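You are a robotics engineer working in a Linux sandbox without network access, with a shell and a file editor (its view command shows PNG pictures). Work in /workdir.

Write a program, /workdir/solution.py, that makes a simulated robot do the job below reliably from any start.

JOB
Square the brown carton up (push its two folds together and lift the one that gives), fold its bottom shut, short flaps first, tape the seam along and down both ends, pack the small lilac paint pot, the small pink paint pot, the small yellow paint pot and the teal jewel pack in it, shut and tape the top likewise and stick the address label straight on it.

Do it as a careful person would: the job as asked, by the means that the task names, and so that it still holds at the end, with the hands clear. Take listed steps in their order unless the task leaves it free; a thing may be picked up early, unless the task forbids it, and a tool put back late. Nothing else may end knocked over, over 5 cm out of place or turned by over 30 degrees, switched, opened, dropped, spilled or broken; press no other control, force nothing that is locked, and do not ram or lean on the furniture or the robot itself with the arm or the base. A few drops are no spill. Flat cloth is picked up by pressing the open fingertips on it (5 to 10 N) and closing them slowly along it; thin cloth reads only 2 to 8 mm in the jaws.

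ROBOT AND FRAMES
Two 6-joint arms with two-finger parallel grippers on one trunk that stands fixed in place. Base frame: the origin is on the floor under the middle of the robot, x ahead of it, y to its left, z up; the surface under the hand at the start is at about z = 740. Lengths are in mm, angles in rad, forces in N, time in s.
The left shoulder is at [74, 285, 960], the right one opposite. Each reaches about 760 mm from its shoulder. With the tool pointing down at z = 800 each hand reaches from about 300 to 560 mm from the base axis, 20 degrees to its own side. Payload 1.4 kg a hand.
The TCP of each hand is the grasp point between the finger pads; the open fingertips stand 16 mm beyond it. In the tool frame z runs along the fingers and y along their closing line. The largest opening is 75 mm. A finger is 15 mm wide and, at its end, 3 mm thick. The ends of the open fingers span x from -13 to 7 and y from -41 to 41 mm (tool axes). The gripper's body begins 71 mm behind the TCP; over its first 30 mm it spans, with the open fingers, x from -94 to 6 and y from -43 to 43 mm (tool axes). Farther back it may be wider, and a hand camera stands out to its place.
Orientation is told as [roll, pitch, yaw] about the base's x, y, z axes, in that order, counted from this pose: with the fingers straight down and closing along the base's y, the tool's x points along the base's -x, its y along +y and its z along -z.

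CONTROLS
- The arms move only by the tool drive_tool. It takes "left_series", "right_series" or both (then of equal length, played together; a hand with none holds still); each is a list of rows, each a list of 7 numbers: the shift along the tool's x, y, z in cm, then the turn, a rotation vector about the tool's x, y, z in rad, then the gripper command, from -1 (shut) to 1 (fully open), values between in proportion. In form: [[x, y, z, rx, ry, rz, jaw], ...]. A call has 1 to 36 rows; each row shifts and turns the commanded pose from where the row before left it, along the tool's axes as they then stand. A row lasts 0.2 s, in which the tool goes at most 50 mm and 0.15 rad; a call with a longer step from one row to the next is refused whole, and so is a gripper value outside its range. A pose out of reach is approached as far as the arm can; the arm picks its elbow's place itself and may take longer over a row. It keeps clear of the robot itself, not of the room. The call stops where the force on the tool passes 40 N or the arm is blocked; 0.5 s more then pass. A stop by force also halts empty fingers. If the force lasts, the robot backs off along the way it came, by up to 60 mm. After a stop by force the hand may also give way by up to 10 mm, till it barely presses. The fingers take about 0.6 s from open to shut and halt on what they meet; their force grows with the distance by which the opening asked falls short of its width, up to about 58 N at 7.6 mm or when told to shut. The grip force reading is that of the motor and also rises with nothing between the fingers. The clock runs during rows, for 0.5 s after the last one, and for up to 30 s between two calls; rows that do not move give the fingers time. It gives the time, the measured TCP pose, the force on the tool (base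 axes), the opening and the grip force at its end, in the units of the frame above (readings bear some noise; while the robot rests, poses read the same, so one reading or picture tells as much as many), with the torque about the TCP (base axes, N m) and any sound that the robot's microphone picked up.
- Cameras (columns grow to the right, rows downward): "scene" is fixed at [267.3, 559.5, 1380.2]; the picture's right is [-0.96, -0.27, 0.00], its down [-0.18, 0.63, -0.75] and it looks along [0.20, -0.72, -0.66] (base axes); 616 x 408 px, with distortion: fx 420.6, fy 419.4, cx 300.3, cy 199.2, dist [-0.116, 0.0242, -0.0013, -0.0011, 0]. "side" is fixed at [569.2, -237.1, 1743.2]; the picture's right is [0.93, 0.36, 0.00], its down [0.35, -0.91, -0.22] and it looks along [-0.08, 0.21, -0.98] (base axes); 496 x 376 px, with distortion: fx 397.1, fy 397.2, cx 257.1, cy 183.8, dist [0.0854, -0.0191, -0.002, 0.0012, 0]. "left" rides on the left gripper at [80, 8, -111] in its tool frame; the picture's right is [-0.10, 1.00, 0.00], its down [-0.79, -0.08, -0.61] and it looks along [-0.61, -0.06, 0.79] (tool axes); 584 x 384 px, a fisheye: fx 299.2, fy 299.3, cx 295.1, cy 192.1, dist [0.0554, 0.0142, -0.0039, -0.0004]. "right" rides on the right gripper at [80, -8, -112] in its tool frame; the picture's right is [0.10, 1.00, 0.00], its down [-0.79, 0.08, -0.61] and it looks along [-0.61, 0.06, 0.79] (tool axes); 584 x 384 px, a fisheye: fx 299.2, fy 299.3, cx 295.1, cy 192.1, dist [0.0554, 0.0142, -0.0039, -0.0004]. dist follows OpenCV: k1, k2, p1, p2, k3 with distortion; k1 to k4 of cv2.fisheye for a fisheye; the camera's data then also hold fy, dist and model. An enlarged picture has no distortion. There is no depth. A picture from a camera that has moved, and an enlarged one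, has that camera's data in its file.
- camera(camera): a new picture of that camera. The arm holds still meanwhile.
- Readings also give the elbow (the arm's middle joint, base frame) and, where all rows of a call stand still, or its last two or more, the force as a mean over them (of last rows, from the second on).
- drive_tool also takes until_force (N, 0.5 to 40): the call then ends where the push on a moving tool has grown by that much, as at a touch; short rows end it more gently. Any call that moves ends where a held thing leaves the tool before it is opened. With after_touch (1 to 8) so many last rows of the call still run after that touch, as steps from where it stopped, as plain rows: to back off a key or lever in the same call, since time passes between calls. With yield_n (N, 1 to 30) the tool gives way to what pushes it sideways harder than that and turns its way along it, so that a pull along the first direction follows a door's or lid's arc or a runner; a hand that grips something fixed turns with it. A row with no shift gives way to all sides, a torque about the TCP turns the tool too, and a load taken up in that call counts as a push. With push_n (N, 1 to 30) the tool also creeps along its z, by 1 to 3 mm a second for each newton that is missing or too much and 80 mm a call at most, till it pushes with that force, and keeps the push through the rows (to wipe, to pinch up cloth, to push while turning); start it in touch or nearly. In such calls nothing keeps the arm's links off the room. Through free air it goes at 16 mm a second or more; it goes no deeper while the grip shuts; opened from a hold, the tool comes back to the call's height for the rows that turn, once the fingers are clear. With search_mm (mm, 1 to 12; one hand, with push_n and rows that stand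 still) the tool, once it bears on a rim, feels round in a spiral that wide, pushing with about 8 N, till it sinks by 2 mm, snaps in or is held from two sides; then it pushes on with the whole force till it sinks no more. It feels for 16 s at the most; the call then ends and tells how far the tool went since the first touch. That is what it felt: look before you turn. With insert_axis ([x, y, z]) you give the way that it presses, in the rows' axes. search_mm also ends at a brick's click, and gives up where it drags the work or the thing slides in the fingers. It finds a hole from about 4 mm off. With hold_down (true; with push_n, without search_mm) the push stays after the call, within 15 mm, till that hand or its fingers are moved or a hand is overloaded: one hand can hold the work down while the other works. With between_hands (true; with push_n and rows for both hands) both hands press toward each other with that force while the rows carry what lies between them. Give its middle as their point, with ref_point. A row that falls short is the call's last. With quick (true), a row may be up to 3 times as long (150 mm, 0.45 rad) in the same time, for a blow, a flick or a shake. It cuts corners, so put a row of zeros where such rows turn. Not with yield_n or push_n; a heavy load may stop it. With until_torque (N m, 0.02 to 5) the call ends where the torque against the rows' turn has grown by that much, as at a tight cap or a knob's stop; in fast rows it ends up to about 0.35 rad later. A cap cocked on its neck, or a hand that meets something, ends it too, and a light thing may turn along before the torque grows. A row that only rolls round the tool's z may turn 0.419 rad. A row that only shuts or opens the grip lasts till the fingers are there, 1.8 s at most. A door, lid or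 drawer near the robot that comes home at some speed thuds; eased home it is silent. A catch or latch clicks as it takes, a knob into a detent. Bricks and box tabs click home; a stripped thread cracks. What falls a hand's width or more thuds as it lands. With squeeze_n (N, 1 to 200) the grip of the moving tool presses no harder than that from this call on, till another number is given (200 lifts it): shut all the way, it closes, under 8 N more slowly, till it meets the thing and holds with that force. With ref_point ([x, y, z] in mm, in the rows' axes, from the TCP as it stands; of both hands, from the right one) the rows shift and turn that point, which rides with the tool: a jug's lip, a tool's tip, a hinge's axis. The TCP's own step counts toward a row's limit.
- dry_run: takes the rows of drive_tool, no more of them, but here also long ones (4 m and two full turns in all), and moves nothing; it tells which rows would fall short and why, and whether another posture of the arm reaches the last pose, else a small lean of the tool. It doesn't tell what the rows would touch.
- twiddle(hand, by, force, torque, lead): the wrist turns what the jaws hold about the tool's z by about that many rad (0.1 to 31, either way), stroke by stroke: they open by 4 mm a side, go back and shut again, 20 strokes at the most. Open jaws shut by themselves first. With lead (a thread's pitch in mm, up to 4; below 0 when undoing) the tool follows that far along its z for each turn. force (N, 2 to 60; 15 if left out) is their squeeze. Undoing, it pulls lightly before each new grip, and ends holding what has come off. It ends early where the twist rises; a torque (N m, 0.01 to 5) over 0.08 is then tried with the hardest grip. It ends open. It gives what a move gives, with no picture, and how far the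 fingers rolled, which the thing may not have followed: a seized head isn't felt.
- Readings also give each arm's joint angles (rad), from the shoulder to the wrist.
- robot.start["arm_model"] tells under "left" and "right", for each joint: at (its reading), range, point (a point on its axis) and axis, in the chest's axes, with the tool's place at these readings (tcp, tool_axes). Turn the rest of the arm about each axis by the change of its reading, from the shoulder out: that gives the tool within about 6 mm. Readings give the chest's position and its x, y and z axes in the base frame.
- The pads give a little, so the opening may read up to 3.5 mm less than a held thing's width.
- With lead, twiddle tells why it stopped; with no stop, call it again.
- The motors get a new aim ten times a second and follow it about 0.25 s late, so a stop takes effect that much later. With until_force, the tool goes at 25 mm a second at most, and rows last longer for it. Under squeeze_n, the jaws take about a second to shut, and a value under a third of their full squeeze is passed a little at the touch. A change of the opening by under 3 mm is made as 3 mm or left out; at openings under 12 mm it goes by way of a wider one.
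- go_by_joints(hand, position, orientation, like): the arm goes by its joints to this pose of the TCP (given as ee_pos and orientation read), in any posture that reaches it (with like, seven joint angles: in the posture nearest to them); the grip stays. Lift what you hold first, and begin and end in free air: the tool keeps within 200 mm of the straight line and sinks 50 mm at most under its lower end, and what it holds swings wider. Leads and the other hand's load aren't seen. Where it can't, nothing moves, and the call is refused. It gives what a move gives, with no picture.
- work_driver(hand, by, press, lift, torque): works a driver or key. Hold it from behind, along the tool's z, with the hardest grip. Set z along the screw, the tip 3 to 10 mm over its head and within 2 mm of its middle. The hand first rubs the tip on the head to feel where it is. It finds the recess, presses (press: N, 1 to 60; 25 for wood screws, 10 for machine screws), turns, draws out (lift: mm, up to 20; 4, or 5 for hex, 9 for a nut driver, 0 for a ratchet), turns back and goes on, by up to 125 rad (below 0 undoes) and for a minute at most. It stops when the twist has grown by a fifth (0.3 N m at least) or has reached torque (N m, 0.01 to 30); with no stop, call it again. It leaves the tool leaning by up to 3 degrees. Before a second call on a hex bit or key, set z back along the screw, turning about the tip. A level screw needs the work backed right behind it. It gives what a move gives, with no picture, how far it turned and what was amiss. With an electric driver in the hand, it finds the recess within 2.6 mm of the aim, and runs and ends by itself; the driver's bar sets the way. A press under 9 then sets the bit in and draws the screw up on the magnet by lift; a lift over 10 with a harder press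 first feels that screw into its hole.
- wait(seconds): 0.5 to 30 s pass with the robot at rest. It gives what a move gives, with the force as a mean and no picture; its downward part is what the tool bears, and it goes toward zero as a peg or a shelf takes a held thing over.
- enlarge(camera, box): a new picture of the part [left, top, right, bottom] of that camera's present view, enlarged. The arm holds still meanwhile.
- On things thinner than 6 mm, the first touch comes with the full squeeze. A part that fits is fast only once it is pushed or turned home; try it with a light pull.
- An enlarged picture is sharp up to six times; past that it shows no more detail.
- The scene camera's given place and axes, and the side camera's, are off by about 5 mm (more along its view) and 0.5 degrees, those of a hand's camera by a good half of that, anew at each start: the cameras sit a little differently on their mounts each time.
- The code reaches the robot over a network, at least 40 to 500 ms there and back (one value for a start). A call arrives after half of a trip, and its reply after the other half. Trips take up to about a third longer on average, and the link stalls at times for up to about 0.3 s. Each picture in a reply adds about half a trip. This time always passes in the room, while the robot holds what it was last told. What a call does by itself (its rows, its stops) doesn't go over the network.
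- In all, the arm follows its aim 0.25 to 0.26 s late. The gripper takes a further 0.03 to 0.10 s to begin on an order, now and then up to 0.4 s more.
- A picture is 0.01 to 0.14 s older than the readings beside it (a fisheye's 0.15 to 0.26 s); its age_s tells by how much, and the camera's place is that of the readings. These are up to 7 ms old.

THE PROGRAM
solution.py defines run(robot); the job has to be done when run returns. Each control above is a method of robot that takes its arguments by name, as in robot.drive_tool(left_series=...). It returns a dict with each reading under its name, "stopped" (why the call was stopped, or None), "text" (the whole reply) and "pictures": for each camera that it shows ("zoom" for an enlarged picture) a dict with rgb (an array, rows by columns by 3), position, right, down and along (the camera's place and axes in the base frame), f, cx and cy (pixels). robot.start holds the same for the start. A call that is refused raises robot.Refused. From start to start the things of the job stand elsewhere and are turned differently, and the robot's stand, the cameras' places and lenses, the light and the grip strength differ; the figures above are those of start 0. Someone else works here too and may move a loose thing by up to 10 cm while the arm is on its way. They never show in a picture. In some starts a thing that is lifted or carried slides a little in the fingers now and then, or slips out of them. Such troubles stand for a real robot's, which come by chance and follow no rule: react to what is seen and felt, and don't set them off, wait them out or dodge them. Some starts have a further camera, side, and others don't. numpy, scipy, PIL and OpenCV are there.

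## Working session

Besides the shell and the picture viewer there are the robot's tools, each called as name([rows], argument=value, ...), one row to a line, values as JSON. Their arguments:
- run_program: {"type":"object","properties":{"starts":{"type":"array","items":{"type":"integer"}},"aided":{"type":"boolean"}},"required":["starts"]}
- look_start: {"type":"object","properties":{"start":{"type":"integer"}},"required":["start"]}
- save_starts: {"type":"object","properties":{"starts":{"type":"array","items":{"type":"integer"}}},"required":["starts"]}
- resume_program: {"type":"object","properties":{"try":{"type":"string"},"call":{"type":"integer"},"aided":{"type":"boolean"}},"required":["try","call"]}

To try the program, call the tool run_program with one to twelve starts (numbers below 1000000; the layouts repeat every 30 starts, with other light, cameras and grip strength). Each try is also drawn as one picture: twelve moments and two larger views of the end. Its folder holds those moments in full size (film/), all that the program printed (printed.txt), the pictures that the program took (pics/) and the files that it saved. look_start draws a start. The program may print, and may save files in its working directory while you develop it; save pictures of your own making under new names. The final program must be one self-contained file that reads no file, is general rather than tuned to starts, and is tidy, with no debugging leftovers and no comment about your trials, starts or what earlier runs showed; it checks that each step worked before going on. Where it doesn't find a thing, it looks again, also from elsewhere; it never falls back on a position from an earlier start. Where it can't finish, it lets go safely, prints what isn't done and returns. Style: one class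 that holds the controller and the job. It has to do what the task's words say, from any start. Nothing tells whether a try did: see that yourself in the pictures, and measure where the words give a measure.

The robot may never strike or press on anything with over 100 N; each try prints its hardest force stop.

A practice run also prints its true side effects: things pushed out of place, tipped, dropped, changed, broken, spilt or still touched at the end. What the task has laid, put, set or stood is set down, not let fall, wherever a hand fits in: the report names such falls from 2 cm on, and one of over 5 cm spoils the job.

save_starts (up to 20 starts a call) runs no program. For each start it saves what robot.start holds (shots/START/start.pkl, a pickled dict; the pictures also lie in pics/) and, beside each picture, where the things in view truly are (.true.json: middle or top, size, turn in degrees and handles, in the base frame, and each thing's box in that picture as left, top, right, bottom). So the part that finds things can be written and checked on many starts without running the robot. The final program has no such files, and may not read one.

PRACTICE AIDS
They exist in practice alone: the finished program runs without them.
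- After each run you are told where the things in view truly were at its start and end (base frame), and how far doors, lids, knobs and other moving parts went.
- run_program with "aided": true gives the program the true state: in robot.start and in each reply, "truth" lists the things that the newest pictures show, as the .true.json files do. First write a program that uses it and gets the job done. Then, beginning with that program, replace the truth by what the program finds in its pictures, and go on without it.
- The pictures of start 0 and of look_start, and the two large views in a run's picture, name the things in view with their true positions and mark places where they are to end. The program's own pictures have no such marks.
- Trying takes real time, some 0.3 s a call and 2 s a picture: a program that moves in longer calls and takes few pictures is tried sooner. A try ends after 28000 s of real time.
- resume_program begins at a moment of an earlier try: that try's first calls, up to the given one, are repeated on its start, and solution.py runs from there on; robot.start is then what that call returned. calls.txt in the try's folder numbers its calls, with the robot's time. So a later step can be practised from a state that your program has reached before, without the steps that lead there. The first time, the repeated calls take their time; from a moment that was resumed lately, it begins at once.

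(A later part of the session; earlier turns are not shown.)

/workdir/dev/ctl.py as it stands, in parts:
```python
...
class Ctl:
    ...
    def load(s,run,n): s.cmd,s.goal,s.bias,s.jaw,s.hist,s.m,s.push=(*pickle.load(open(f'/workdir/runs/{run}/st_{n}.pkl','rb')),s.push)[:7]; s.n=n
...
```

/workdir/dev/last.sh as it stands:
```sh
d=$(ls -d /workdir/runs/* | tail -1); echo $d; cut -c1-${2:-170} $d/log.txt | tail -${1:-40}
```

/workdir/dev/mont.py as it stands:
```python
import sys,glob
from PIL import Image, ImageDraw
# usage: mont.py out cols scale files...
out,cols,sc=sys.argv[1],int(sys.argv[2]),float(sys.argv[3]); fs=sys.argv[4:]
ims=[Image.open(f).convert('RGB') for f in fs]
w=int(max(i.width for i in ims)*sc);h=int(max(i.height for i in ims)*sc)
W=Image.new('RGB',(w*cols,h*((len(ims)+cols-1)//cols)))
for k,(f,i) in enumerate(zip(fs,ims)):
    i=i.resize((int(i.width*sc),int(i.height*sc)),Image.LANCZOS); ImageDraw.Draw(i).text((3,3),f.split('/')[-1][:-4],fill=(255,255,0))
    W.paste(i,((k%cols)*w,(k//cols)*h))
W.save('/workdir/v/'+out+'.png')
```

resume_program(try="014_start24", call=13, aided=true)

```text
start 24: the program ran to its end; ended at 26 s after 16 calls; force stops 0; side effects: class carton is still touched; class carton right is still touched; class carton left is still touched; picture: runs/015_start24/film.png
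truly, at the start (base frame, mm): brown carton middle [411.0, 33.0, 742.0], turned -72.0 degrees; small lilac paint pot middle [312.0, -321.0, 759.0], turned 157.0 degrees; brown carton inside top [368.0, 19.0, 818.0], turned -72.0 degrees; small pink paint pot middle [469.0, -315.0, 759.0], turned -79.0 degrees; small yellow paint pot middle [297.0, -185.0, 759.0], turned -104.0 degrees; teal jewel pack middle [377.0, -411.0, 753.0], turned 26.0 degrees; address label middle [601.0, -312.0, 815.0], turned -96.0 degrees; brown carton left bottom flap middle [319.0, 39.0, 748.0], turned to 0.0 degrees (shut 90.0, open 0.0); brown carton front bottom flap middle [326.0, 5.0, 742.0], turned to 0.0 degrees (shut 90.0, open 0.0); brown carton left wall middle [400.0, 66.0, 748.0], turned to 2.0 degrees (shut 90.0, open 0.0); brown carton back bottom flap middle [374.0, -138.0, 751.0], turned to 0.0 degrees (shut 90.0, open 0.0); brown carton right bottom flap middle [388.0, -170.0, 744.0], turned to -0.0 degrees (shut 90.0, open 0.0); brown carton back wall middle [458.0, -110.0, 751.0], turned to 178.0 degrees (shut 90.0, open 0.0); brown carton left top flap middle [480.0, 93.0, 748.0], turned to 0.0 degrees (shut 90.0, open 0.0); brown carton front top flap middle [495.0, 61.0, 742.0], turned to 0.0 degrees (shut 90.0, open 0.0); label feeder middle [627.0, -314.0, 777.0], turned -96.0 degrees
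truly, at the end (base frame, mm): small lilac paint pot middle [312.0, -321.0, 759.0], turned 157.0 degrees; brown carton inside top [359.0, 32.0, 840.0], turned -71.0 degrees; small pink paint pot middle [469.0, -315.0, 759.0], turned -79.0 degrees; small yellow paint pot middle [297.0, -185.0, 759.0], turned -104.0 degrees; teal jewel pack middle [377.0, -411.0, 753.0], turned 26.0 degrees; address label middle [601.0, -312.0, 815.0], turned -96.0 degrees; brown carton left wall middle [394.0, 69.0, 775.0], turned to 10.9 degrees (shut 90.0, open 0.0); brown carton right wall middle [465.0, -135.0, 817.0], turned to 10.9 degrees (shut 90.0, open 0.0); brown carton left top flap middle [474.0, 97.0, 775.0], turned to 0.0 degrees (shut 90.0, open 0.0); brown carton back wall middle [452.0, -98.0, 827.0], turned to 169.1 degrees (shut 90.0, open 0.0); brown carton right bottom flap middle [385.0, -163.0, 817.0], turned to -0.0 degrees (shut 90.0, open 0.0); brown carton left bottom flap middle [313.0, 41.0, 775.0], turned to 0.0 degrees (shut 90.0, open 0.0); brown carton front top flap middle [491.0, 61.0, 765.0], turned to 0.0 degrees (shut 90.0, open 0.0); brown carton back top flap middle [536.0, -68.0, 827.0], turned to 0.0 degrees (shut 90.0, open 0.0); brown carton back bottom flap middle [368.0, -127.0, 827.0], turned to 0.0 degrees (shut 90.0, open 0.0); brown carton front bottom flap middle [323.0, 2.0, 765.0], turned to 0.3 degrees (shut 90.0, open 0.0)
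truly, parts that move: brown carton left bottom flap turns from 90 (shut) to 0 (open) degrees: 0 at the start, 0 to 0 on the way, 0 at the end; brown carton front bottom flap turns from 90 (shut) to 0 (open) degrees: 0 at the start, 0 to 0.3 on the way, 0.3 at the end; brown carton left wall turns from 90 (shut) to 0 (open) degrees: 2 at the start, 2 to 11.1 on the way, 10.9 at the end; brown carton back bottom flap turns from 90 (shut) to 0 (open) degrees: 0 at the start, 0 to 0 on the way, 0 at the end; brown carton right bottom flap turns from 90 (shut) to 0 (open) degrees: -0 at the start, -0 to -0 on the way, -0 at the end; brown carton back wall turns from 90 (shut) to 0 (open) degrees: 178 at the start, 168.9 to 178 on the way, 169.1 at the end; brown carton left top flap turns from 90 (shut) to 0 (open) degrees: 0 at the start, 0 to 0 on the way, 0 at the end; brown carton front top flap turns from 90 (shut) to 0 (open) degrees: 0 at the start, 0 to 0 on the way, 0 at the end
saved  24
saved  29
```

```bash
cd /workdir; sh dev/last.sh 40 110; d=$(ls -d runs/* | tail -1); python3 dev/mont.py a 3 .65 $(ls $d/pics/*zoom.png | tail -1) $(ls $d/pics/*scene.png | tail -2)
```

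```text
/workdir/runs/015_start24
#15 l at [374.3 149.7 758.7] err [1.1 5.4 6.7] rot [-0.3  0.6  0.9] F [0.  8.8 4.1] w 0.0 36.7
#15 r at [ 492.7 -208.2  756.5] err [3.  6.  2.5] rot [ 1.2 -0.9  0.2] F [ 8.1 -3.   2.9] w 0.0 36.5
#16 r at [ 488.6 -209.6  764. ] err [-1.1  4.6 -6. ] rot [ 0.7  0.4 -0.3] F [ 2.1 -3.7 -2.2] w 0.0 37.4
   T:  bb=0 lb=0 rb=0 bt=0 ft=0 lt=0 bw=178 lw=2 rw=2 | ton [406, 35, 744] yaw -72 tilt 1
#17 r at [ 488.  -207.7  765.1] err [-1.7  6.5 -4.9] rot [ 0.9  0.5 -0.3] F [ 4.5 -8.2 -2.4] w 0.0 36.6
   T:  bb=0 lb=0 rb=0 bt=0 ft=0 lt=0 bw=178 lw=2 rw=2 | ton [406, 35, 744] yaw -72 tilt 1
#18 r at [ 488.5 -209.2  766. ] err [-1.2  5.  -4. ] rot [ 0.1  0.3 -0.3] F [  3.9 -11.5  -1.6] w 0.0 36.3
   T:  bb=0 lb=0 rb=0 bt=0 ft=0 lt=0 bw=178 lw=2 rw=2 | ton [405, 32, 744] yaw -71 tilt 1
#19 r at [ 489.1 -208.3  768.1] err [-0.6  5.9 -1.9] rot [ 0.3 -0.  -0.2] F [  3.6 -12.7  -1.7] w 0.0 36.6
   T:  bb=0 lb=0 rb=0 bt=0 ft=0 lt=0 bw=178 lw=2 rw=2 | ton [405, 32, 745] yaw -71 tilt 2
#20 r at [ 490.2 -207.5  770.9] err [0.5 6.7 0.9] rot [ 0.5 -0.4 -0.2] F [  9. -13.  -1.] w 0.0 36.2
   T:  bb=0 lb=0 rb=0 bt=0 ft=0 lt=0 bw=178 lw=2 rw=2 | ton [405, 31, 746] yaw -71 tilt 2
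#21 r at [ 488.9 -207.3  772.2] err [-0.8  6.9  2.2] rot [ 0.4 -0.  -0.2] F [  6.2 -16.8  -0.2] w 0.0 36.8
   T:  bb=0 lb=0 rb=0 bt=0 ft=0 lt=0 bw=172 lw=7 rw=7 | ton [405, 31, 742] yaw -71 tilt 0
== saved  at call 24
#25 r at [ 487.5 -211.4  790. ] err [-0.3 -3.  -2.8] rot [-1.8 -0.3 -0.6] F [-1.4 -8.4 -1.5] w 0.0 36.9
   T:  bb=0 fb=0 lb=0 rb=0 bt=0 ft=0 lt=0 bw=168 lw=11 rw=11
#26 r at [ 487.9 -210.3  814.8] err [  2.9 -10.4  -2.6] rot [-2.6 -0.5 -0.3] F [ 1.8 -4.9 -1.9] w 0.0 36.9
   T:  bb=0 fb=0 lb=0 rb=0 bt=0 ft=0 lt=0 bw=168 lw=11 rw=11
#27 r at [ 488.3 -206.5  835.7] err [  7.3 -19.   -4.3] rot [-4.1 -1.6 -0.2] F [ 0.5 -5.1 -1.2] w 0.0 37.2
   T:  bb=0 fb=0 lb=0 rb=0 bt=0 ft=0 lt=0 bw=169 lw=10 rw=10
#28 r at [ 488.8 -200.9  853.6] err [ 13.  -29.4  -6.5] rot [-6.6 -3.2 -0.1] F [ 2.1 -7.1  0.2] w 0.0 37.3
   T:  bb=0 fb=0 lb=0 rb=0 bt=0 ft=0 lt=0 bw=169 lw=10 rw=10
== saved  at call 29
```

View /workdir/v/a.png

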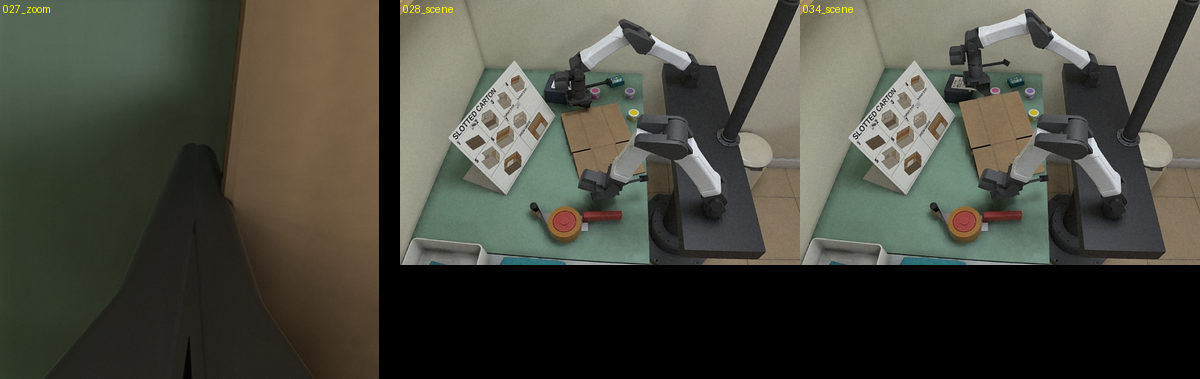

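```bash
cd /workdir; ls; cat solution.py; cat dev/ctl.py
```

```text
dev
pics
runs
shots
solution.py
start0
v
import sys; sys.path.insert(0,'/workdir/dev')
from ctl import *
def run(robot):
    s=Ctl(robot); s.load('014_start24',13); Y=Rz(D(18)); o=A(409,34,740); s.verbose=False
    P=lambda x,y,z: o+Y@A(x,y,z)
    RR=Y@Rx(D(-6))@R0
    s.move(left=(P(0,116,12),None,0,Y@A(0,0,0)),right=(P(0,-270,14),RR,0,A(0,0,0)))
    s.move(left=(None,None,None,Y@A(0,-5,-1)),right=(P(0,-261,14),None,0,Y@A(0,5,-1))); s.report(H)
    s.move(right=(P(0,-261,30),None),step=5); s.report(['right']);s.angles()
    def ang():
        t=s.truth(); return max(t.get('brown carton left wall',{}).get('now',0),180-t.get('brown carton back wall',{}).get('now',180))
    for f in range(10,31,2):
        s.move(left=(None,None,None,Y@A(0,-f,-2-f*.07)),right=(None,None,0,Y@A(0,f,f*.07))); s.report(['right']); s.angles()
        if ang()>4: break
    s.zoom('right',P(0,-260,20),40); s.cam('scene'); s.save()
    for a,f in [(15,10),(25,5),(35,3),(45,2)]:
        a=D(a); s.move(left=(None,None,None,Y@A(0,-f,-2)),right=(P(0,-110-150*np.cos(a),14+150*np.sin(a)),Y@Rx(a*.6)@R0,0,Y@A(0,f,f*a*.4)),step=8); s.report(['right']); s.angles()
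    s.cam('scene'); s.save()
from lib import *
import time,re,pickle
H=('left','right')
FRIC=A(.007,.016,.018,.015,.012,.009)
KP=A(80,80,80,10,10,10)
LOG=open('log.txt','a')
def log(*a): print(*a,file=LOG,flush=True)
class Ctl:
    def __init__(s,robot):
        s.robot=robot; s.r=s.last=robot.start; s.n=0
        s.cmd={h:s.meas(h) for h in H}; s.goal=dict(s.cmd); s.jaw={h:s.r[h+'_width'] for h in H}
        s.bias={h:np.zeros(6) for h in H}; s.push={h:np.zeros(6) for h in H}
        s.verbose=True; s.hist={c:{k:v for k,v in p.items()} for c,p in s.r['pictures'].items() if c in('scene','side')}; s.m={}
    def meas(s,h): return A(s.r[h+'_ee_pos']),rpy2R(s.r[h+'_orientation'])
    def F(s,h): return A(s.r.get(h+'_mean force',s.r[h+'_ft_force']))
    def save(s,name=''):
        pickle.dump((s.cmd,s.goal,s.bias,s.jaw,s.hist,s.m,s.push),open(f'st_{s.n}.pkl','wb')); log('== saved',name,'at call',s.n); print('saved',name,s.n)
    def load(s,run,n): s.cmd,s.goal,s.bias,s.jaw,s.hist,s.m,s.push=(*pickle.load(open(f'/workdir/runs/{run}/st_{n}.pkl','rb')),s.push)[:7]; s.n=n
    def call(s,name,**k):
        r=getattr(s.robot,name)(**k); s.n+=1
        if 'left_ee_pos' in r: s.r=r
        s.last=r
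        return r
    def sync(s):
        for h in H:
            p,R=s.meas(h); s.call('go_by_joints',hand=h,position=p.tolist(),orientation=R2rpy(R).tolist()); s.cmd[h]=s.goal[h]=(p,R)
    def notes(s):
        return [l for l in s.r['text'].split('\n') if not re.match(r'(t:|left_|right_|chest|left joints|right joints|pictures|hardest|stops so)',l)]
    def seg(s,h,a,b,n,joint):
        if joint:
            qa,qb=ik(h,*a)[0],ik(h,*b)[0]
            return [fk(h,qa+(qb-qa)*i/n) for i in range(1,n)]+[b]
        w=logR(a[1].T@b[1]); return [(a[0]+(b[0]-a[0])*i/n,a[1]@rv(w*i/n)) for i in range(1,n+1)]
    def move(s,left=None,right=None,step=25,turn=.1,joint=False,hold=0,**k):
        W={h:(w if isinstance(w,list) else [w]) for h,w in (('left',left),('right',right)) if w is not None}
        N=max(map(len,W.values())); P={h:[(*s.goal[h],s.jaw[h],s.push[h])] for h in W}
        for i in range(N):
            T={}
            for h,w in W.items():
                t=w[min(i,len(w)-1)]; c=P[h][-1]
                T[h]=(c[0] if t[0] is None else A(t[0]),c[1] if t[1] is None else t[1],t[2] if len(t)>2 and t[2] is not None else c[2],np.r_[t[3],0,0,0][:6] if len(t)>3 else c[3])
            n=max(1,*(int(np.ceil(np.linalg.norm((T[h][3]-P[h][-1][3])[:3])/3)) for h in W))
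            while True:
                S={h:s.seg(h,P[h][-1][:2],T[h][:2],n,joint) for h in W}
                m=max(max(np.linalg.norm(b[0]-a[0])/step,np.linalg.norm(logR(a[1].T@b[1]))/turn) for h in W for a,b in zip([P[h][-1]]+S[h],S[h]))
                if m<=1.001: break
                n=max(n+1,int(n*m))
            for h in W: f=P[h][-1][3]; P[h]+=[(*x,T[h][2],f+(T[h][3]-f)*(j+1)/n) for j,x in enumerate(S[h])]
        C={}
        for h in W:
            P[h]+=[P[h][-1]]*hold
            Q=[ik(h,p,R) for p,R,*_ in P[h]]
            m=min(q[1] for q in Q[1:])
            if m<0:
                i=int(np.argmin([q[1] for q in Q])); log('!! unreachable',h,P[h][i][0],np.round(Q[i][0],2).tolist(),round(m,2))
                if m<-.05: raise RuntimeError('unreachable')
            b=s.bias[h]; C[h]=[]
            for (qa,_),(qb,_),x in zip(Q,Q[1:],P[h][1:]):
                b=np.clip(b+4*(qb-qa),np.minimum(b,-FRIC),np.maximum(b,FRIC))
                C[h].append((*s.aim(h,qb,b,x[3]),x[2],x[:2],b,x[3]))
        st=s.play(C,**k)
        if s.verbose: s.report(W)
        return st
    def aim(s,h,q,b,f): return fk(h,np.clip(q+b+(jac(h,q).T@f/KP if np.any(f) else 0),LO+.004,HI-.004))
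    def play(s,C,**k):
        rows={h:[] for h in C}; S={h:[] for h in C}; cur={h:s.cmd[h] for h in C}
        for i in range(len(next(iter(C.values())))):
            n=int(max(max(np.linalg.norm(C[h][i][0]-cur[h][0])/49,np.linalg.norm(logR(cur[h][1].T@C[h][i][1]))/.147) for h in C))+1
            for h in C:
                for v in s.seg(h,cur[h],C[h][i][:2],n,False):
                    u=cur[h]; rows[h].append([*map(float,u[1].T@(v[0]-u[0])/10),*map(float,logR(u[1].T@v[1])),float(np.clip(C[h][i][2]/37.5-1,-1,1))]); cur[h]=v; S[h].append((v,*C[h][i][2:]))
        L=len(next(iter(rows.values())))
        for a in range(0,L,36):
            b=min(L,a+36)
            r=s.call('drive_tool',**{h+'_series':rows[h][a:b] for h in C},**k)
            for h in C: s.cmd[h],s.jaw[h],s.goal[h],s.bias[h],s.push[h]=S[h][b-1]
            if r['stopped']:
                for h in C: s.cmd[h]=s.goal[h]=s.meas(h); s.bias[h]=np.zeros(6); s.push[h]=np.zeros(6)
                return r['stopped']
    def settle(s,*hands,tol=1.5,n=2):
        for _ in range(n):
            C={}
            for h in hands:
                p,R=s.meas(h)
                if np.linalg.norm(p-s.goal[h][0])<tol and np.linalg.norm(logR(R@s.goal[h][1].T))<.012: continue
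                q=ik(h,*s.goal[h])[0]; e=q-ik(h,p,R)[0]; b=s.bias[h]
                b=np.clip(b+np.clip(3*e,np.minimum(-FRIC-b,e),np.maximum(FRIC-b,e)),-4*FRIC,4*FRIC)
                C[h]=[(*s.aim(h,q,b,s.push[h]),s.jaw[h],s.goal[h],b,s.push[h])]*2
            if not C: break
            s.play(C)
            if s.verbose: s.report(C)
    def report(s,W):
        for h in W:
            p,R=s.meas(h); log(f'#{s.n}',h[0],'at',p,'err',p-s.goal[h][0],'rot',np.degrees(logR(R@s.goal[h][1].T)),'F',s.F(h),'w',s.r[h+'_width'],s.r[h+'_grasp_force'],*s.notes())
    def grip(s,h,w,**k): return s.move(**{h:(None,None,w)},hold=4,**k)
    def cam(s,c):
        r=s.call('camera',camera=c); return r['pictures'][c]
    def zoom(s,c,P,w=80):
        cam=s.hist[c] if c in s.hist else s.cam(c)
        u,v=project(cam,P)[0]; hh,ww=cam['rgb'].shape[:2]; u=np.clip(u,w,ww-w); v=np.clip(v,w*hh/ww,hh-w*hh/ww)
        r=s.call('enlarge',camera=c,box=[int(u-w),int(v-w*hh/ww),int(u+w),int(v+w*hh/ww)]); return r['pictures']['zoom']
    def truth(s): return {t['name']:t for t in s.last.get('truth',[])}
    def angles(s):
        T=s.truth(); o=''
        for n,t in sorted(T.items(),key=lambda x:x[0].split()[::-1]):
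            if 'now' in t: o+=' '+''.join(w[0] for w in n.split()[2:]).rstrip('f')+'=%d'%t['now']
        for n in ('brown carton','red tape gun'):
            if n in T: o+=f" | {n[-3:]} {T[n]['centre']} yaw {T[n]['yaw']} tilt {T[n].get('tilt')}"
        log('   T:',o.replace('.0',''))
```

```bash
cd /workdir; cat dev/lib.py; cat dev/last.sh; cat dev/mont.py; ls runs; cat shots/24/*.true.json | head -120
```

```text
import numpy as np, cv2, math, json, os
from scipy.spatial.transform import Rotation as Rot
np.set_printoptions(precision=1,suppress=True,linewidth=160)
A=lambda *v: np.array(v if len(v)>1 else v[0],float)
D=math.radians
def unit(v): v=np.asarray(v,float); return v/np.linalg.norm(v)
def rv(v): return Rot.from_rotvec(np.asarray(v,float)).as_matrix()
def Rx(a): return rv([a,0,0])
def Ry(a): return rv([0,a,0])
def Rz(a): return rv([0,0,a])
def logR(R): return Rot.from_matrix(R).as_rotvec()
R0=np.diag([-1.,1,-1])
def rpy2R(o): return Rot.from_euler('xyz',o).as_matrix()@R0
def R2rpy(R): return Rot.from_matrix(R@R0).as_euler('xyz')
def frame(z,x=None,y=None):
    z=unit(z)
    if x is not None:
        x=unit(A(x)-z*np.dot(x,z)); y=np.cross(z,x)
    else:
        y=unit(A(y)-z*np.dot(y,z)); x=np.cross(y,z)
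    return np.c_[x,y,z]
SG={'left':-1,'right':1}
LO=A(-2.583,-1.536,0.035,-1.536,0.035,-2.059); HI=A(3.019,2.059,3.054,1.536,3.107,2.059)
T0=np.array([[0,0,1],[0,1,0],[-1,0,0.]])
def fk(h,q,links=False):
    s=SG[h]; B=A(60,-300*s,960)
    R=Rz(s*q[0]); p=B+R@A(20,0,0); L=[p]
    R=R@Ry(q[1]); p=p+R@A(0,0,264); L.append(p)
    R=R@Ry(q[2]-np.pi/2); p=p+R@A(245,0,60); L.append(p)
    R=R@Ry(q[3]); p=p+R@A(74,0,0); L.append(p); R5=R
    R=R@Rz(-s*(q[4]-np.pi/2))@Rx(s*q[5]); p=p+R@A(166.3,0,-44)
    return (p,R@T0,L,R5) if links else (p,R@T0)
def ik(h,p,R,alls=False):
    """returns q, margin (rad; <0 when out of range)"""
    s=SG[h]; B=A(60,-300*s,960)
    W=p+R@A(-44,0,-166.3)-B
    out=[]
    a=math.atan2(W[1],W[0]); r=math.hypot(W[0],W[1])-20
    M=Rz(-a)@R@T0.T   # = Ry(ph) Rz(ps) Rx(ro)
    ps=math.asin(np.clip(M[1,0],-1,1)); ph=math.atan2(-M[2,0],M[0,0]); ro=math.atan2(-M[1,2],M[1,1])
    if ph<-np.pi/2: ph+=2*np.pi
    x=r-74*math.cos(ph); z=W[2]+74*math.sin(ph)
    d=math.hypot(x,z); l1=264; l2=math.hypot(245,60)
    c=(l1*l1+d*d-l2*l2)/(2*l1*d)
    reach=(l1+l2-d)/100
    q2=math.atan2(x,z)-math.acos(np.clip(c,-1,1))
    ex,ez=l1*math.sin(q2),l1*math.cos(q2)
    fp=math.atan2(-(z-ez),x-ex)+math.atan2(60,245)
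    q=A(s*a,q2,fp-q2+np.pi/2,ph-fp,np.pi/2-s*ps,s*ro)
    return q,min(np.min(q-LO),np.min(HI-q),reach)
def q6(r,h): q=r[h+'_joint angles']; return A(q[:2]+q[3:])
def project(c,P):
    P=np.atleast_2d(np.asarray(P,float))-A(c['position'])
    x=P@A(c['right']);y=P@A(c['down']);z=P@A(c['along'])
    d=c.get('dist'); fy=c.get('fy',c['f'])
    if d is None: u,v=x/z,y/z
    elif c['model']=='fisheye':
        r=np.hypot(x,y)+1e-12; t=np.arctan2(r,z); t2=t*t
        td=t*(1+t2*(d[0]+t2*(d[1]+t2*(d[2]+t2*d[3])))); u,v=x/r*td,y/r*td
    else:
        a,b=x/z,y/z; r2=a*a+b*b; k=1+r2*(d[0]+r2*(d[1]+r2*d[4]))
        u=a*k+2*d[2]*a*b+d[3]*(r2+2*a*a); v=b*k+d[2]*(r2+2*b*b)+2*d[3]*a*b
    return np.c_[c['cx']+c['f']*u,c['cy']+fy*v]
def rays(c,uv):
    uv=np.atleast_2d(np.asarray(uv,float)); d=c.get('dist'); fy=c.get('fy',c['f'])
    u=(uv[:,0]-c['cx'])/c['f']; v=(uv[:,1]-c['cy'])/fy
    if d is None: V=np.c_[u,v,np.ones_like(u)]
    elif c['model']=='fisheye':
        td=np.hypot(u,v)+1e-12; t=td.copy()
        for _ in range(12): t2=t*t; t=td/(1+t2*(d[0]+t2*(d[1]+t2*(d[2]+t2*d[3]))))
        V=np.c_[u/td*np.sin(t),v/td*np.sin(t),np.cos(t)]
    else:
        a,b=u.copy(),v.copy()
        for _ in range(20):
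            r2=a*a+b*b; k=1+r2*(d[0]+r2*(d[1]+r2*d[4]))
            a,b=(u-2*d[2]*a*b-d[3]*(r2+2*a*a))/k,(v-d[2]*(r2+2*b*b)-2*d[3]*a*b)/k
        V=np.c_[a,b,np.ones_like(a)]
    V=V@np.array([c['right'],c['down'],c['along']],float)
    return V/np.linalg.norm(V,axis=1)[:,None]
def onplane(c,uv,z):
    V=rays(c,uv); o=A(c['position']); return o+V*((z-o[2])/V[:,2])[:,None]
def loadpic(f):
    c=json.load(open(f[:-4]+'.json')); c['rgb']=cv2.imread(f)[:,:,::-1].copy(); return c
def jac(h,q):
    p,R=fk(h,q); J=np.zeros((6,6))
    for j in range(6):
        d=np.zeros(6); d[j]=1e-5; p2,R2=fk(h,q+d); J[:3,j]=(p2-p)/1e-5/1000; J[3:,j]=logR(R2@R.T)/1e-5
    return J
d=$(ls -d /workdir/runs/* | tail -1); echo $d; cut -c1-${2:-170} $d/log.txt | tail -${1:-40}
import sys,glob
from PIL import Image, ImageDraw
# usage: mont.py out cols scale files...
out,cols,sc=sys.argv[1],int(sys.argv[2]),float(sys.argv[3]); fs=sys.argv[4:]
ims=[Image.open(f).convert('RGB') for f in fs]
w=int(max(i.width for i in ims)*sc);h=int(max(i.height for i in ims)*sc)
W=Image.new('RGB',(w*cols,h*((len(ims)+cols-1)//cols)))
for k,(f,i) in enumerate(zip(fs,ims)):
    i=i.resize((int(i.width*sc),int(i.height*sc)),Image.LANCZOS); ImageDraw.Draw(i).text((3,3),f.split('/')[-1][:-4],fill=(255,255,0))
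    W.paste(i,((k%cols)*w,(k//cols)*h))
W.save('/workdir/v/'+out+'.png')
003_start1
004_start0
005_start0
006_start0
007_start0
008_start0
008_start1
008_start33
009_start0
010_start0
011_start0
012_start0
013_start22
014_start24
015_start24cat: 'shots/24/*.true.json': No such file or directory
```

```bash
cd /workdir; ls shots/24 shots/24/*; python3 - <<'E'
import json,glob
f=glob.glob('shots/24/**/*scene*.true.json',recursive=True)[0]
d=json.load(open(f))
for t in (d if isinstance(d,list) else d.get('things',d)): print(t)
E
cat runs/014_start24/log.txt | cut -c1-200; cat runs/015_start24/log.txt | cut -c1-200
```

```text
shots/24/start.pkl

shots/24:
pics
start.pkl

shots/24/pics:
000_left.json
000_left.png
000_left.true.json
000_right.json
000_right.png
000_right.true.json
000_scene.json
000_scene.png
000_scene.true.json
000_side.json
000_side.png
000_side.true.json
{'name': 'brown carton', 'centre': [411.0, 33.0, 742.0], 'size': [220.0, 101.0, 4.0], 'yaw': -72.0, 'tilt': 0, 'foot_top_z': [740.0, 743.0], 'box': [291, 233, 348, 284]}
{'name': 'small lilac paint pot', 'centre': [312.0, -321.0, 759.0], 'size': [45.0, 45.0, 38.0], 'yaw': 157.0, 'tilt': 0, 'foot_top_z': [740.0, 778.0]}
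{'name': 'brown carton inside', 'top': [368.0, 19.0, 818.0], 'size': [208.0, 138.0], 'yaw': -72.0}
{'name': 'small pink paint pot', 'centre': [469.0, -315.0, 759.0], 'size': [45.0, 45.0, 38.0], 'yaw': -79.0, 'tilt': 0, 'foot_top_z': [740.0, 778.0], 'box': [293, 135, 308, 153]}
{'name': 'small yellow paint pot', 'centre': [297.0, -185.0, 759.0], 'size': [45.0, 45.0, 38.0], 'yaw': -104.0, 'tilt': 0, 'foot_top_z': [740.0, 778.0], 'box': [351, 180, 366, 188]}
{'name': 'teal jewel pack', 'centre': [377.0, -411.0, 753.0], 'size': [70.0, 45.0, 26.0], 'yaw': 26.0, 'tilt': 0, 'foot_top_z': [740.0, 766.0], 'box': [319, 115, 346, 136]}
{'name': 'address label', 'centre': [601.0, -312.0, 815.0], 'size': [76.0, 114.0, 0.0], 'yaw': -96.0, 'tilt': 0, 'foot_top_z': [814.0, 816.0], 'box': [233, 118, 276, 139]}
{'name': 'brown carton left bottom flap', 'centre': [319.0, 39.0, 748.0], 'handles': [[298.0, 7.0, 749.0]], 'moves': 'turns', 'axis': [0.32, -0.95, 0.03], 'pivot': [355.0, 51.0, 748.0], 'now': 0.0, 'shut_open': [90.0, 0.0], 'box': [329, 219, 375, 272]}
{'name': 'brown carton front bottom flap', 'centre': [326.0, 5.0, 742.0], 'handles': [[287.0, 29.0, 742.0]], 'moves': 'turns', 'axis': [-0.32, 0.95, 0.0], 'pivot': [363.0, 17.0, 742.0], 'now': 0.0, 'shut_open': [90.0, 0.0], 'box': [329, 219, 376, 273]}
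{'name': 'brown carton left wall', 'centre': [400.0, 66.0, 748.0], 'moves': 'turns', 'axis': [-0.95, -0.32, 0.0], 'pivot': [423.0, -5.0, 749.0], 'now': 2.0, 'shut_open': [90.0, 0.0], 'box': [293, 225, 346, 282]}
{'name': 'brown carton back bottom flap', 'centre': [374.0, -138.0, 751.0], 'handles': [[357.0, -181.0, 751.0]], 'moves': 'turns', 'axis': [0.32, -0.95, 0.0], 'pivot': [410.0, -126.0, 751.0], 'now': 0.0, 'shut_open': [90.0, 0.0], 'box': [307, 162, 357, 224]}
{'name': 'brown carton right bottom flap', 'centre': [388.0, -170.0, 744.0], 'handles': [[352.0, -156.0, 744.0]], 'moves': 'turns', 'axis': [-0.32, 0.95, -0.03], 'pivot': [425.0, -158.0, 744.0], 'now': -0.0, 'shut_open': [90.0, 0.0]}
{'name': 'brown carton back wall', 'centre': [458.0, -110.0, 751.0], 'moves': 'turns', 'axis': [-0.95, -0.32, 0.0], 'pivot': [493.0, -214.0, 749.0], 'now': 178.0, 'shut_open': [90.0, 0.0], 'box': [272, 166, 330, 233]}
{'name': 'brown carton left top flap', 'centre': [480.0, 93.0, 748.0], 'handles': [[508.0, 102.0, 748.0]], 'moves': 'turns', 'axis': [-0.32, 0.95, -0.03], 'pivot': [444.0, 81.0, 748.0], 'now': 0.0, 'shut_open': [90.0, 0.0], 'box': [264, 233, 308, 288]}
{'name': 'brown carton front top flap', 'centre': [495.0, 61.0, 742.0], 'handles': [[523.0, 70.0, 742.0]], 'moves': 'turns', 'axis': [0.32, -0.95, 0.0], 'pivot': [459.0, 49.0, 742.0], 'now': 0.0, 'shut_open': [90.0, 0.0], 'box': [258, 223, 307, 289]}
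{'name': 'label feeder', 'centre': [627.0, -314.0, 777.0], 'size': [120.0, 118.0, 75.0], 'yaw': -96.0, 'tilt': 0, 'foot_top_z': [740.0, 815.0], 'box': [222, 114, 269, 161]}
#7 l at [364.8 160.5 756.9] err [-4.5 -0.9  8.9] rot [-1.4  0.8 -0.1] F [-2.   3.7  9.8] w 0.0 37.2
#7 r at [ 496.7 -226.7  755.5] err [0.7 1.8 4.5] rot [ 0.  -0.4 -0. ] F [-0.4 -1.   3.7] w 0.0 37.0
#8 l at [370.2 154.7 757.4] err [-4.3  9.5  9.4] rot [-0.9  2.2  1.2] F [-6.9 11.3 14.7] w 0.0 37.2
#8 r at [ 497.1 -223.6  755.7] err [ 5.4 -8.4  3.7] rot [-0.3 -0.8  0.1] F [ 7.6 -2.4  1.8] w 0.0 37.3
#9 l at [374.4 149.9 757.6] err [-0.1  4.7  9.6] rot [-1.1  1.3  1. ] F [-8.1 13.  13.2] w 0.0 36.8
#9 r at [ 492.2 -208.5  755.8] err [0.5 6.7 3.8] rot [ 0.9 -0.3  0.2] F [ 5.8 -5.6  3. ] w 0.0 36.7
== saved  at call 13
#14 r at [ 491.4 -208.8  762.6] err [-0.3  6.4 -7.4] rot [0.7 0.4 0.1] F [ 2.  -5.4 -2.5] w 0.0 37.3
   T:  bb=0 lb=0 rb=0 bt=0 ft=0 lt=0 bw=178 lw=2 rw=2 | ton [408, 36, 743] yaw -71 tilt 1
#15 r at [ 490.9 -208.3  765.8] err [-0.8  6.9 -4.2] rot [0.8 0.4 0.1] F [ 3.6 -7.6 -2.5] w 0.0 37.1
   T:  bb=0 lb=0 rb=0 bt=0 ft=0 lt=0 bw=178 lw=2 rw=2 | ton [408, 36, 744] yaw -71 tilt 1
#16 r at [ 492.2 -212.6  767.2] err [ 0.5  2.6 -2.8] rot [ 0.   0.1 -0.3] F [  4.1 -11.9  -2.5] w 0.0 36.7
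   T:  bb=0 lb=0 rb=0 bt=0 ft=0 lt=0 bw=178 lw=2 rw=2 | ton [410, 30, 745] yaw -72 tilt 2
#17 r at [ 494.1 -211.5  770.3] err [2.4 3.7 0.3] rot [ 0.2 -0.2 -0.3] F [  6.1 -13.6  -2.3] w 0.0 37.2
   T:  bb=0 lb=0 rb=0 bt=0 ft=0 lt=0 bw=178 lw=2 rw=2 | ton [412, 30, 746] yaw -72 tilt 2
#18 r at [ 494.2 -210.7  771.1] err [2.5 4.5 1.1] rot [ 0.3 -0.2 -0.2] F [  5.  -15.9  -1.2] w 0.0 36.5
   T:  bb=0 lb=0 rb=0 bt=0 ft=0 lt=0 bw=178 lw=2 rw=2 | ton [412, 30, 746] yaw -72 tilt 2
#19 r at [ 494.  -209.5  771.3] err [2.3 5.7 1.3] rot [ 0.4 -0.3 -0.2] F [  8.9 -18.4  -1.5] w 0.0 36.1
   T:  bb=0 lb=0 rb=0 bt=0 ft=0 lt=0 bw=178 lw=2 rw=2 | ton [413, 30, 746] yaw -72 tilt 2
#20 r at [ 494.4 -208.3  773.8] err [2.7 6.9 3.8] rot [ 0.5 -0.4 -0.1] F [  8.6 -22.2  -1.3] w 0.0 36.5
   T:  bb=0 lb=0 rb=0 bt=0 ft=0 lt=0 bw=178 lw=2 rw=2 | ton [413, 30, 747] yaw -72 tilt 3
#21 r at [ 494.2 -207.3  774.5] err [2.5 7.9 4.5] rot [ 0.8 -0.4 -0.1] F [  9.8 -24.1  -1.6] w 0.0 36.4
   T:  bb=0 lb=0 rb=0 bt=0 ft=0 lt=0 bw=178 lw=2 rw=2 | ton [413, 30, 747] yaw -72 tilt 3
#22 r at [ 493.9 -206.2  776.5] err [2.2 9.  6.5] rot [ 0.9 -0.4 -0. ] F [  9.2 -27.   -0.8] w 0.0 36.0
   T:  bb=0 lb=0 rb=0 bt=0 ft=0 lt=0 bw=178 lw=2 rw=2 | ton [413, 30, 748] yaw -72 tilt 3
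#23 r at [ 492.8 -212.9  778.2] err [0. 0. 0.] rot [0. 0. 0.] F [ 0.8 -4.3 -0.2] w 0.0 37.1 stopped in row 2 (right hand): the arm was blocked; the commanded pose is now the measured one
   T:  bb=0 lb=0 rb=0 bt=0 ft=0 lt=0 bw=170 lw=9 rw=9 | ton [413, 29, 742] yaw -72 tilt 0
== saved  at call 24
#15 l at [374.3 149.7 758.7] err [1.1 5.4 6.7] rot [-0.3  0.6  0.9] F [0.  8.8 4.1] w 0.0 36.7
#15 r at [ 492.7 -208.2  756.5] err [3.  6.  2.5] rot [ 1.2 -0.9  0.2] F [ 8.1 -3.   2.9] w 0.0 36.5
#16 r at [ 488.6 -209.6  764. ] err [-1.1  4.6 -6. ] rot [ 0.7  0.4 -0.3] F [ 2.1 -3.7 -2.2] w 0.0 37.4
   T:  bb=0 lb=0 rb=0 bt=0 ft=0 lt=0 bw=178 lw=2 rw=2 | ton [406, 35, 744] yaw -72 tilt 1
#17 r at [ 488.  -207.7  765.1] err [-1.7  6.5 -4.9] rot [ 0.9  0.5 -0.3] F [ 4.5 -8.2 -2.4] w 0.0 36.6
   T:  bb=0 lb=0 rb=0 bt=0 ft=0 lt=0 bw=178 lw=2 rw=2 | ton [406, 35, 744] yaw -72 tilt 1
#18 r at [ 488.5 -209.2  766. ] err [-1.2  5.  -4. ] rot [ 0.1  0.3 -0.3] F [  3.9 -11.5  -1.6] w 0.0 36.3
   T:  bb=0 lb=0 rb=0 bt=0 ft=0 lt=0 bw=178 lw=2 rw=2 | ton [405, 32, 744] yaw -71 tilt 1
#19 r at [ 489.1 -208.3  768.1] err [-0.6  5.9 -1.9] rot [ 0.3 -0.  -0.2] F [  3.6 -12.7  -1.7] w 0.0 36.6
   T:  bb=0 lb=0 rb=0 bt=0 ft=0 lt=0 bw=178 lw=2 rw=2 | ton [405, 32, 745] yaw -71 tilt 2
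#20 r at [ 490.2 -207.5  770.9] err [0.5 6.7 0.9] rot [ 0.5 -0.4 -0.2] F [  9. -13.  -1.] w 0.0 36.2
   T:  bb=0 lb=0 rb=0 bt=0 ft=0 lt=0 bw=178 lw=2 rw=2 | ton [405, 31, 746] yaw -71 tilt 2
#21 r at [ 488.9 -207.3  772.2] err [-0.8  6.9  2.2] rot [ 0.4 -0.  -0.2] F [  6.2 -16.8  -0.2] w 0.0 36.8
   T:  bb=0 lb=0 rb=0 bt=0 ft=0 lt=0 bw=172 lw=7 rw=7 | ton [405, 31, 742] yaw -71 tilt 0
== saved  at call 24
#25 r at [ 487.5 -211.4  790. ] err [-0.3 -3.  -2.8] rot [-1.8 -0.3 -0.6] F [-1.4 -8.4 -1.5] w 0.0 36.9
   T:  bb=0 fb=0 lb=0 rb=0 bt=0 ft=0 lt=0 bw=168 lw=11 rw=11
#26 r at [ 487.9 -210.3  814.8] err [  2.9 -10.4  -2.6] rot [-2.6 -0.5 -0.3] F [ 1.8 -4.9 -1.9] w 0.0 36.9
   T:  bb=0 fb=0 lb=0 rb=0 bt=0 ft=0 lt=0 bw=168 lw=11 rw=11
#27 r at [ 488.3 -206.5  835.7] err [  7.3 -19.   -4.3] rot [-4.1 -1.6 -0.2] F [ 0.5 -5.1 -1.2] w 0.0 37.2
   T:  bb=0 fb=0 lb=0 rb=0 bt=0 ft=0 lt=0 bw=169 lw=10 rw=10
#28 r at [ 488.8 -200.9  853.6] err [ 13.  -29.4  -6.5] rot [-6.6 -3.2 -0.1] F [ 2.1 -7.1  0.2] w 0.0 37.3
   T:  bb=0 fb=0 lb=0 rb=0 bt=0 ft=0 lt=0 bw=169 lw=10 rw=10
== saved  at call 29
```

look_start(start=24)

```text
t: 0.0
left_ee_pos: [270.4, -15.0, 957.5]
left_orientation: [-0.012, 0.003, -0.01]
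left_ft_force: [-0.3, 0.0, 0.3]
left_torque: [0.03, 0.0, 0.02]
left_width: 74.9
left_grasp_force: 0.1
left_joint angles: [0.888, 0.52, 0.0, 1.257, 1.358, 1.56, 0.878]
left_elbow: [155.2, 182.9, 1188.9]
right_ee_pos: [342.6, -373.4, 954.5]
right_orientation: [-0.002, -0.003, 0.016]
right_ft_force: [-0.2, 0.1, -0.4]
right_torque: [-0.04, -0.02, -0.02]
right_width: 74.9
right_grasp_force: 0.1
right_joint angles: [-0.218, 0.239, 0.0, 1.658, 1.243, 1.571, -0.234]
right_elbow: [139.9, -318.0, 1217.1]
chest position: [0.1, 0.0, 960.0]
chest axes: [[1.0, 0.0, 0.0], [0.0, 1.0, 0.0], [0.0, 0.0, 1.0]]
pictures: runs/016_start24/pics/000_scene.png, runs/016_start24/pics/000_right.png, runs/016_start24/pics/000_left.png, runs/016_start24/pics/000_side.png
```

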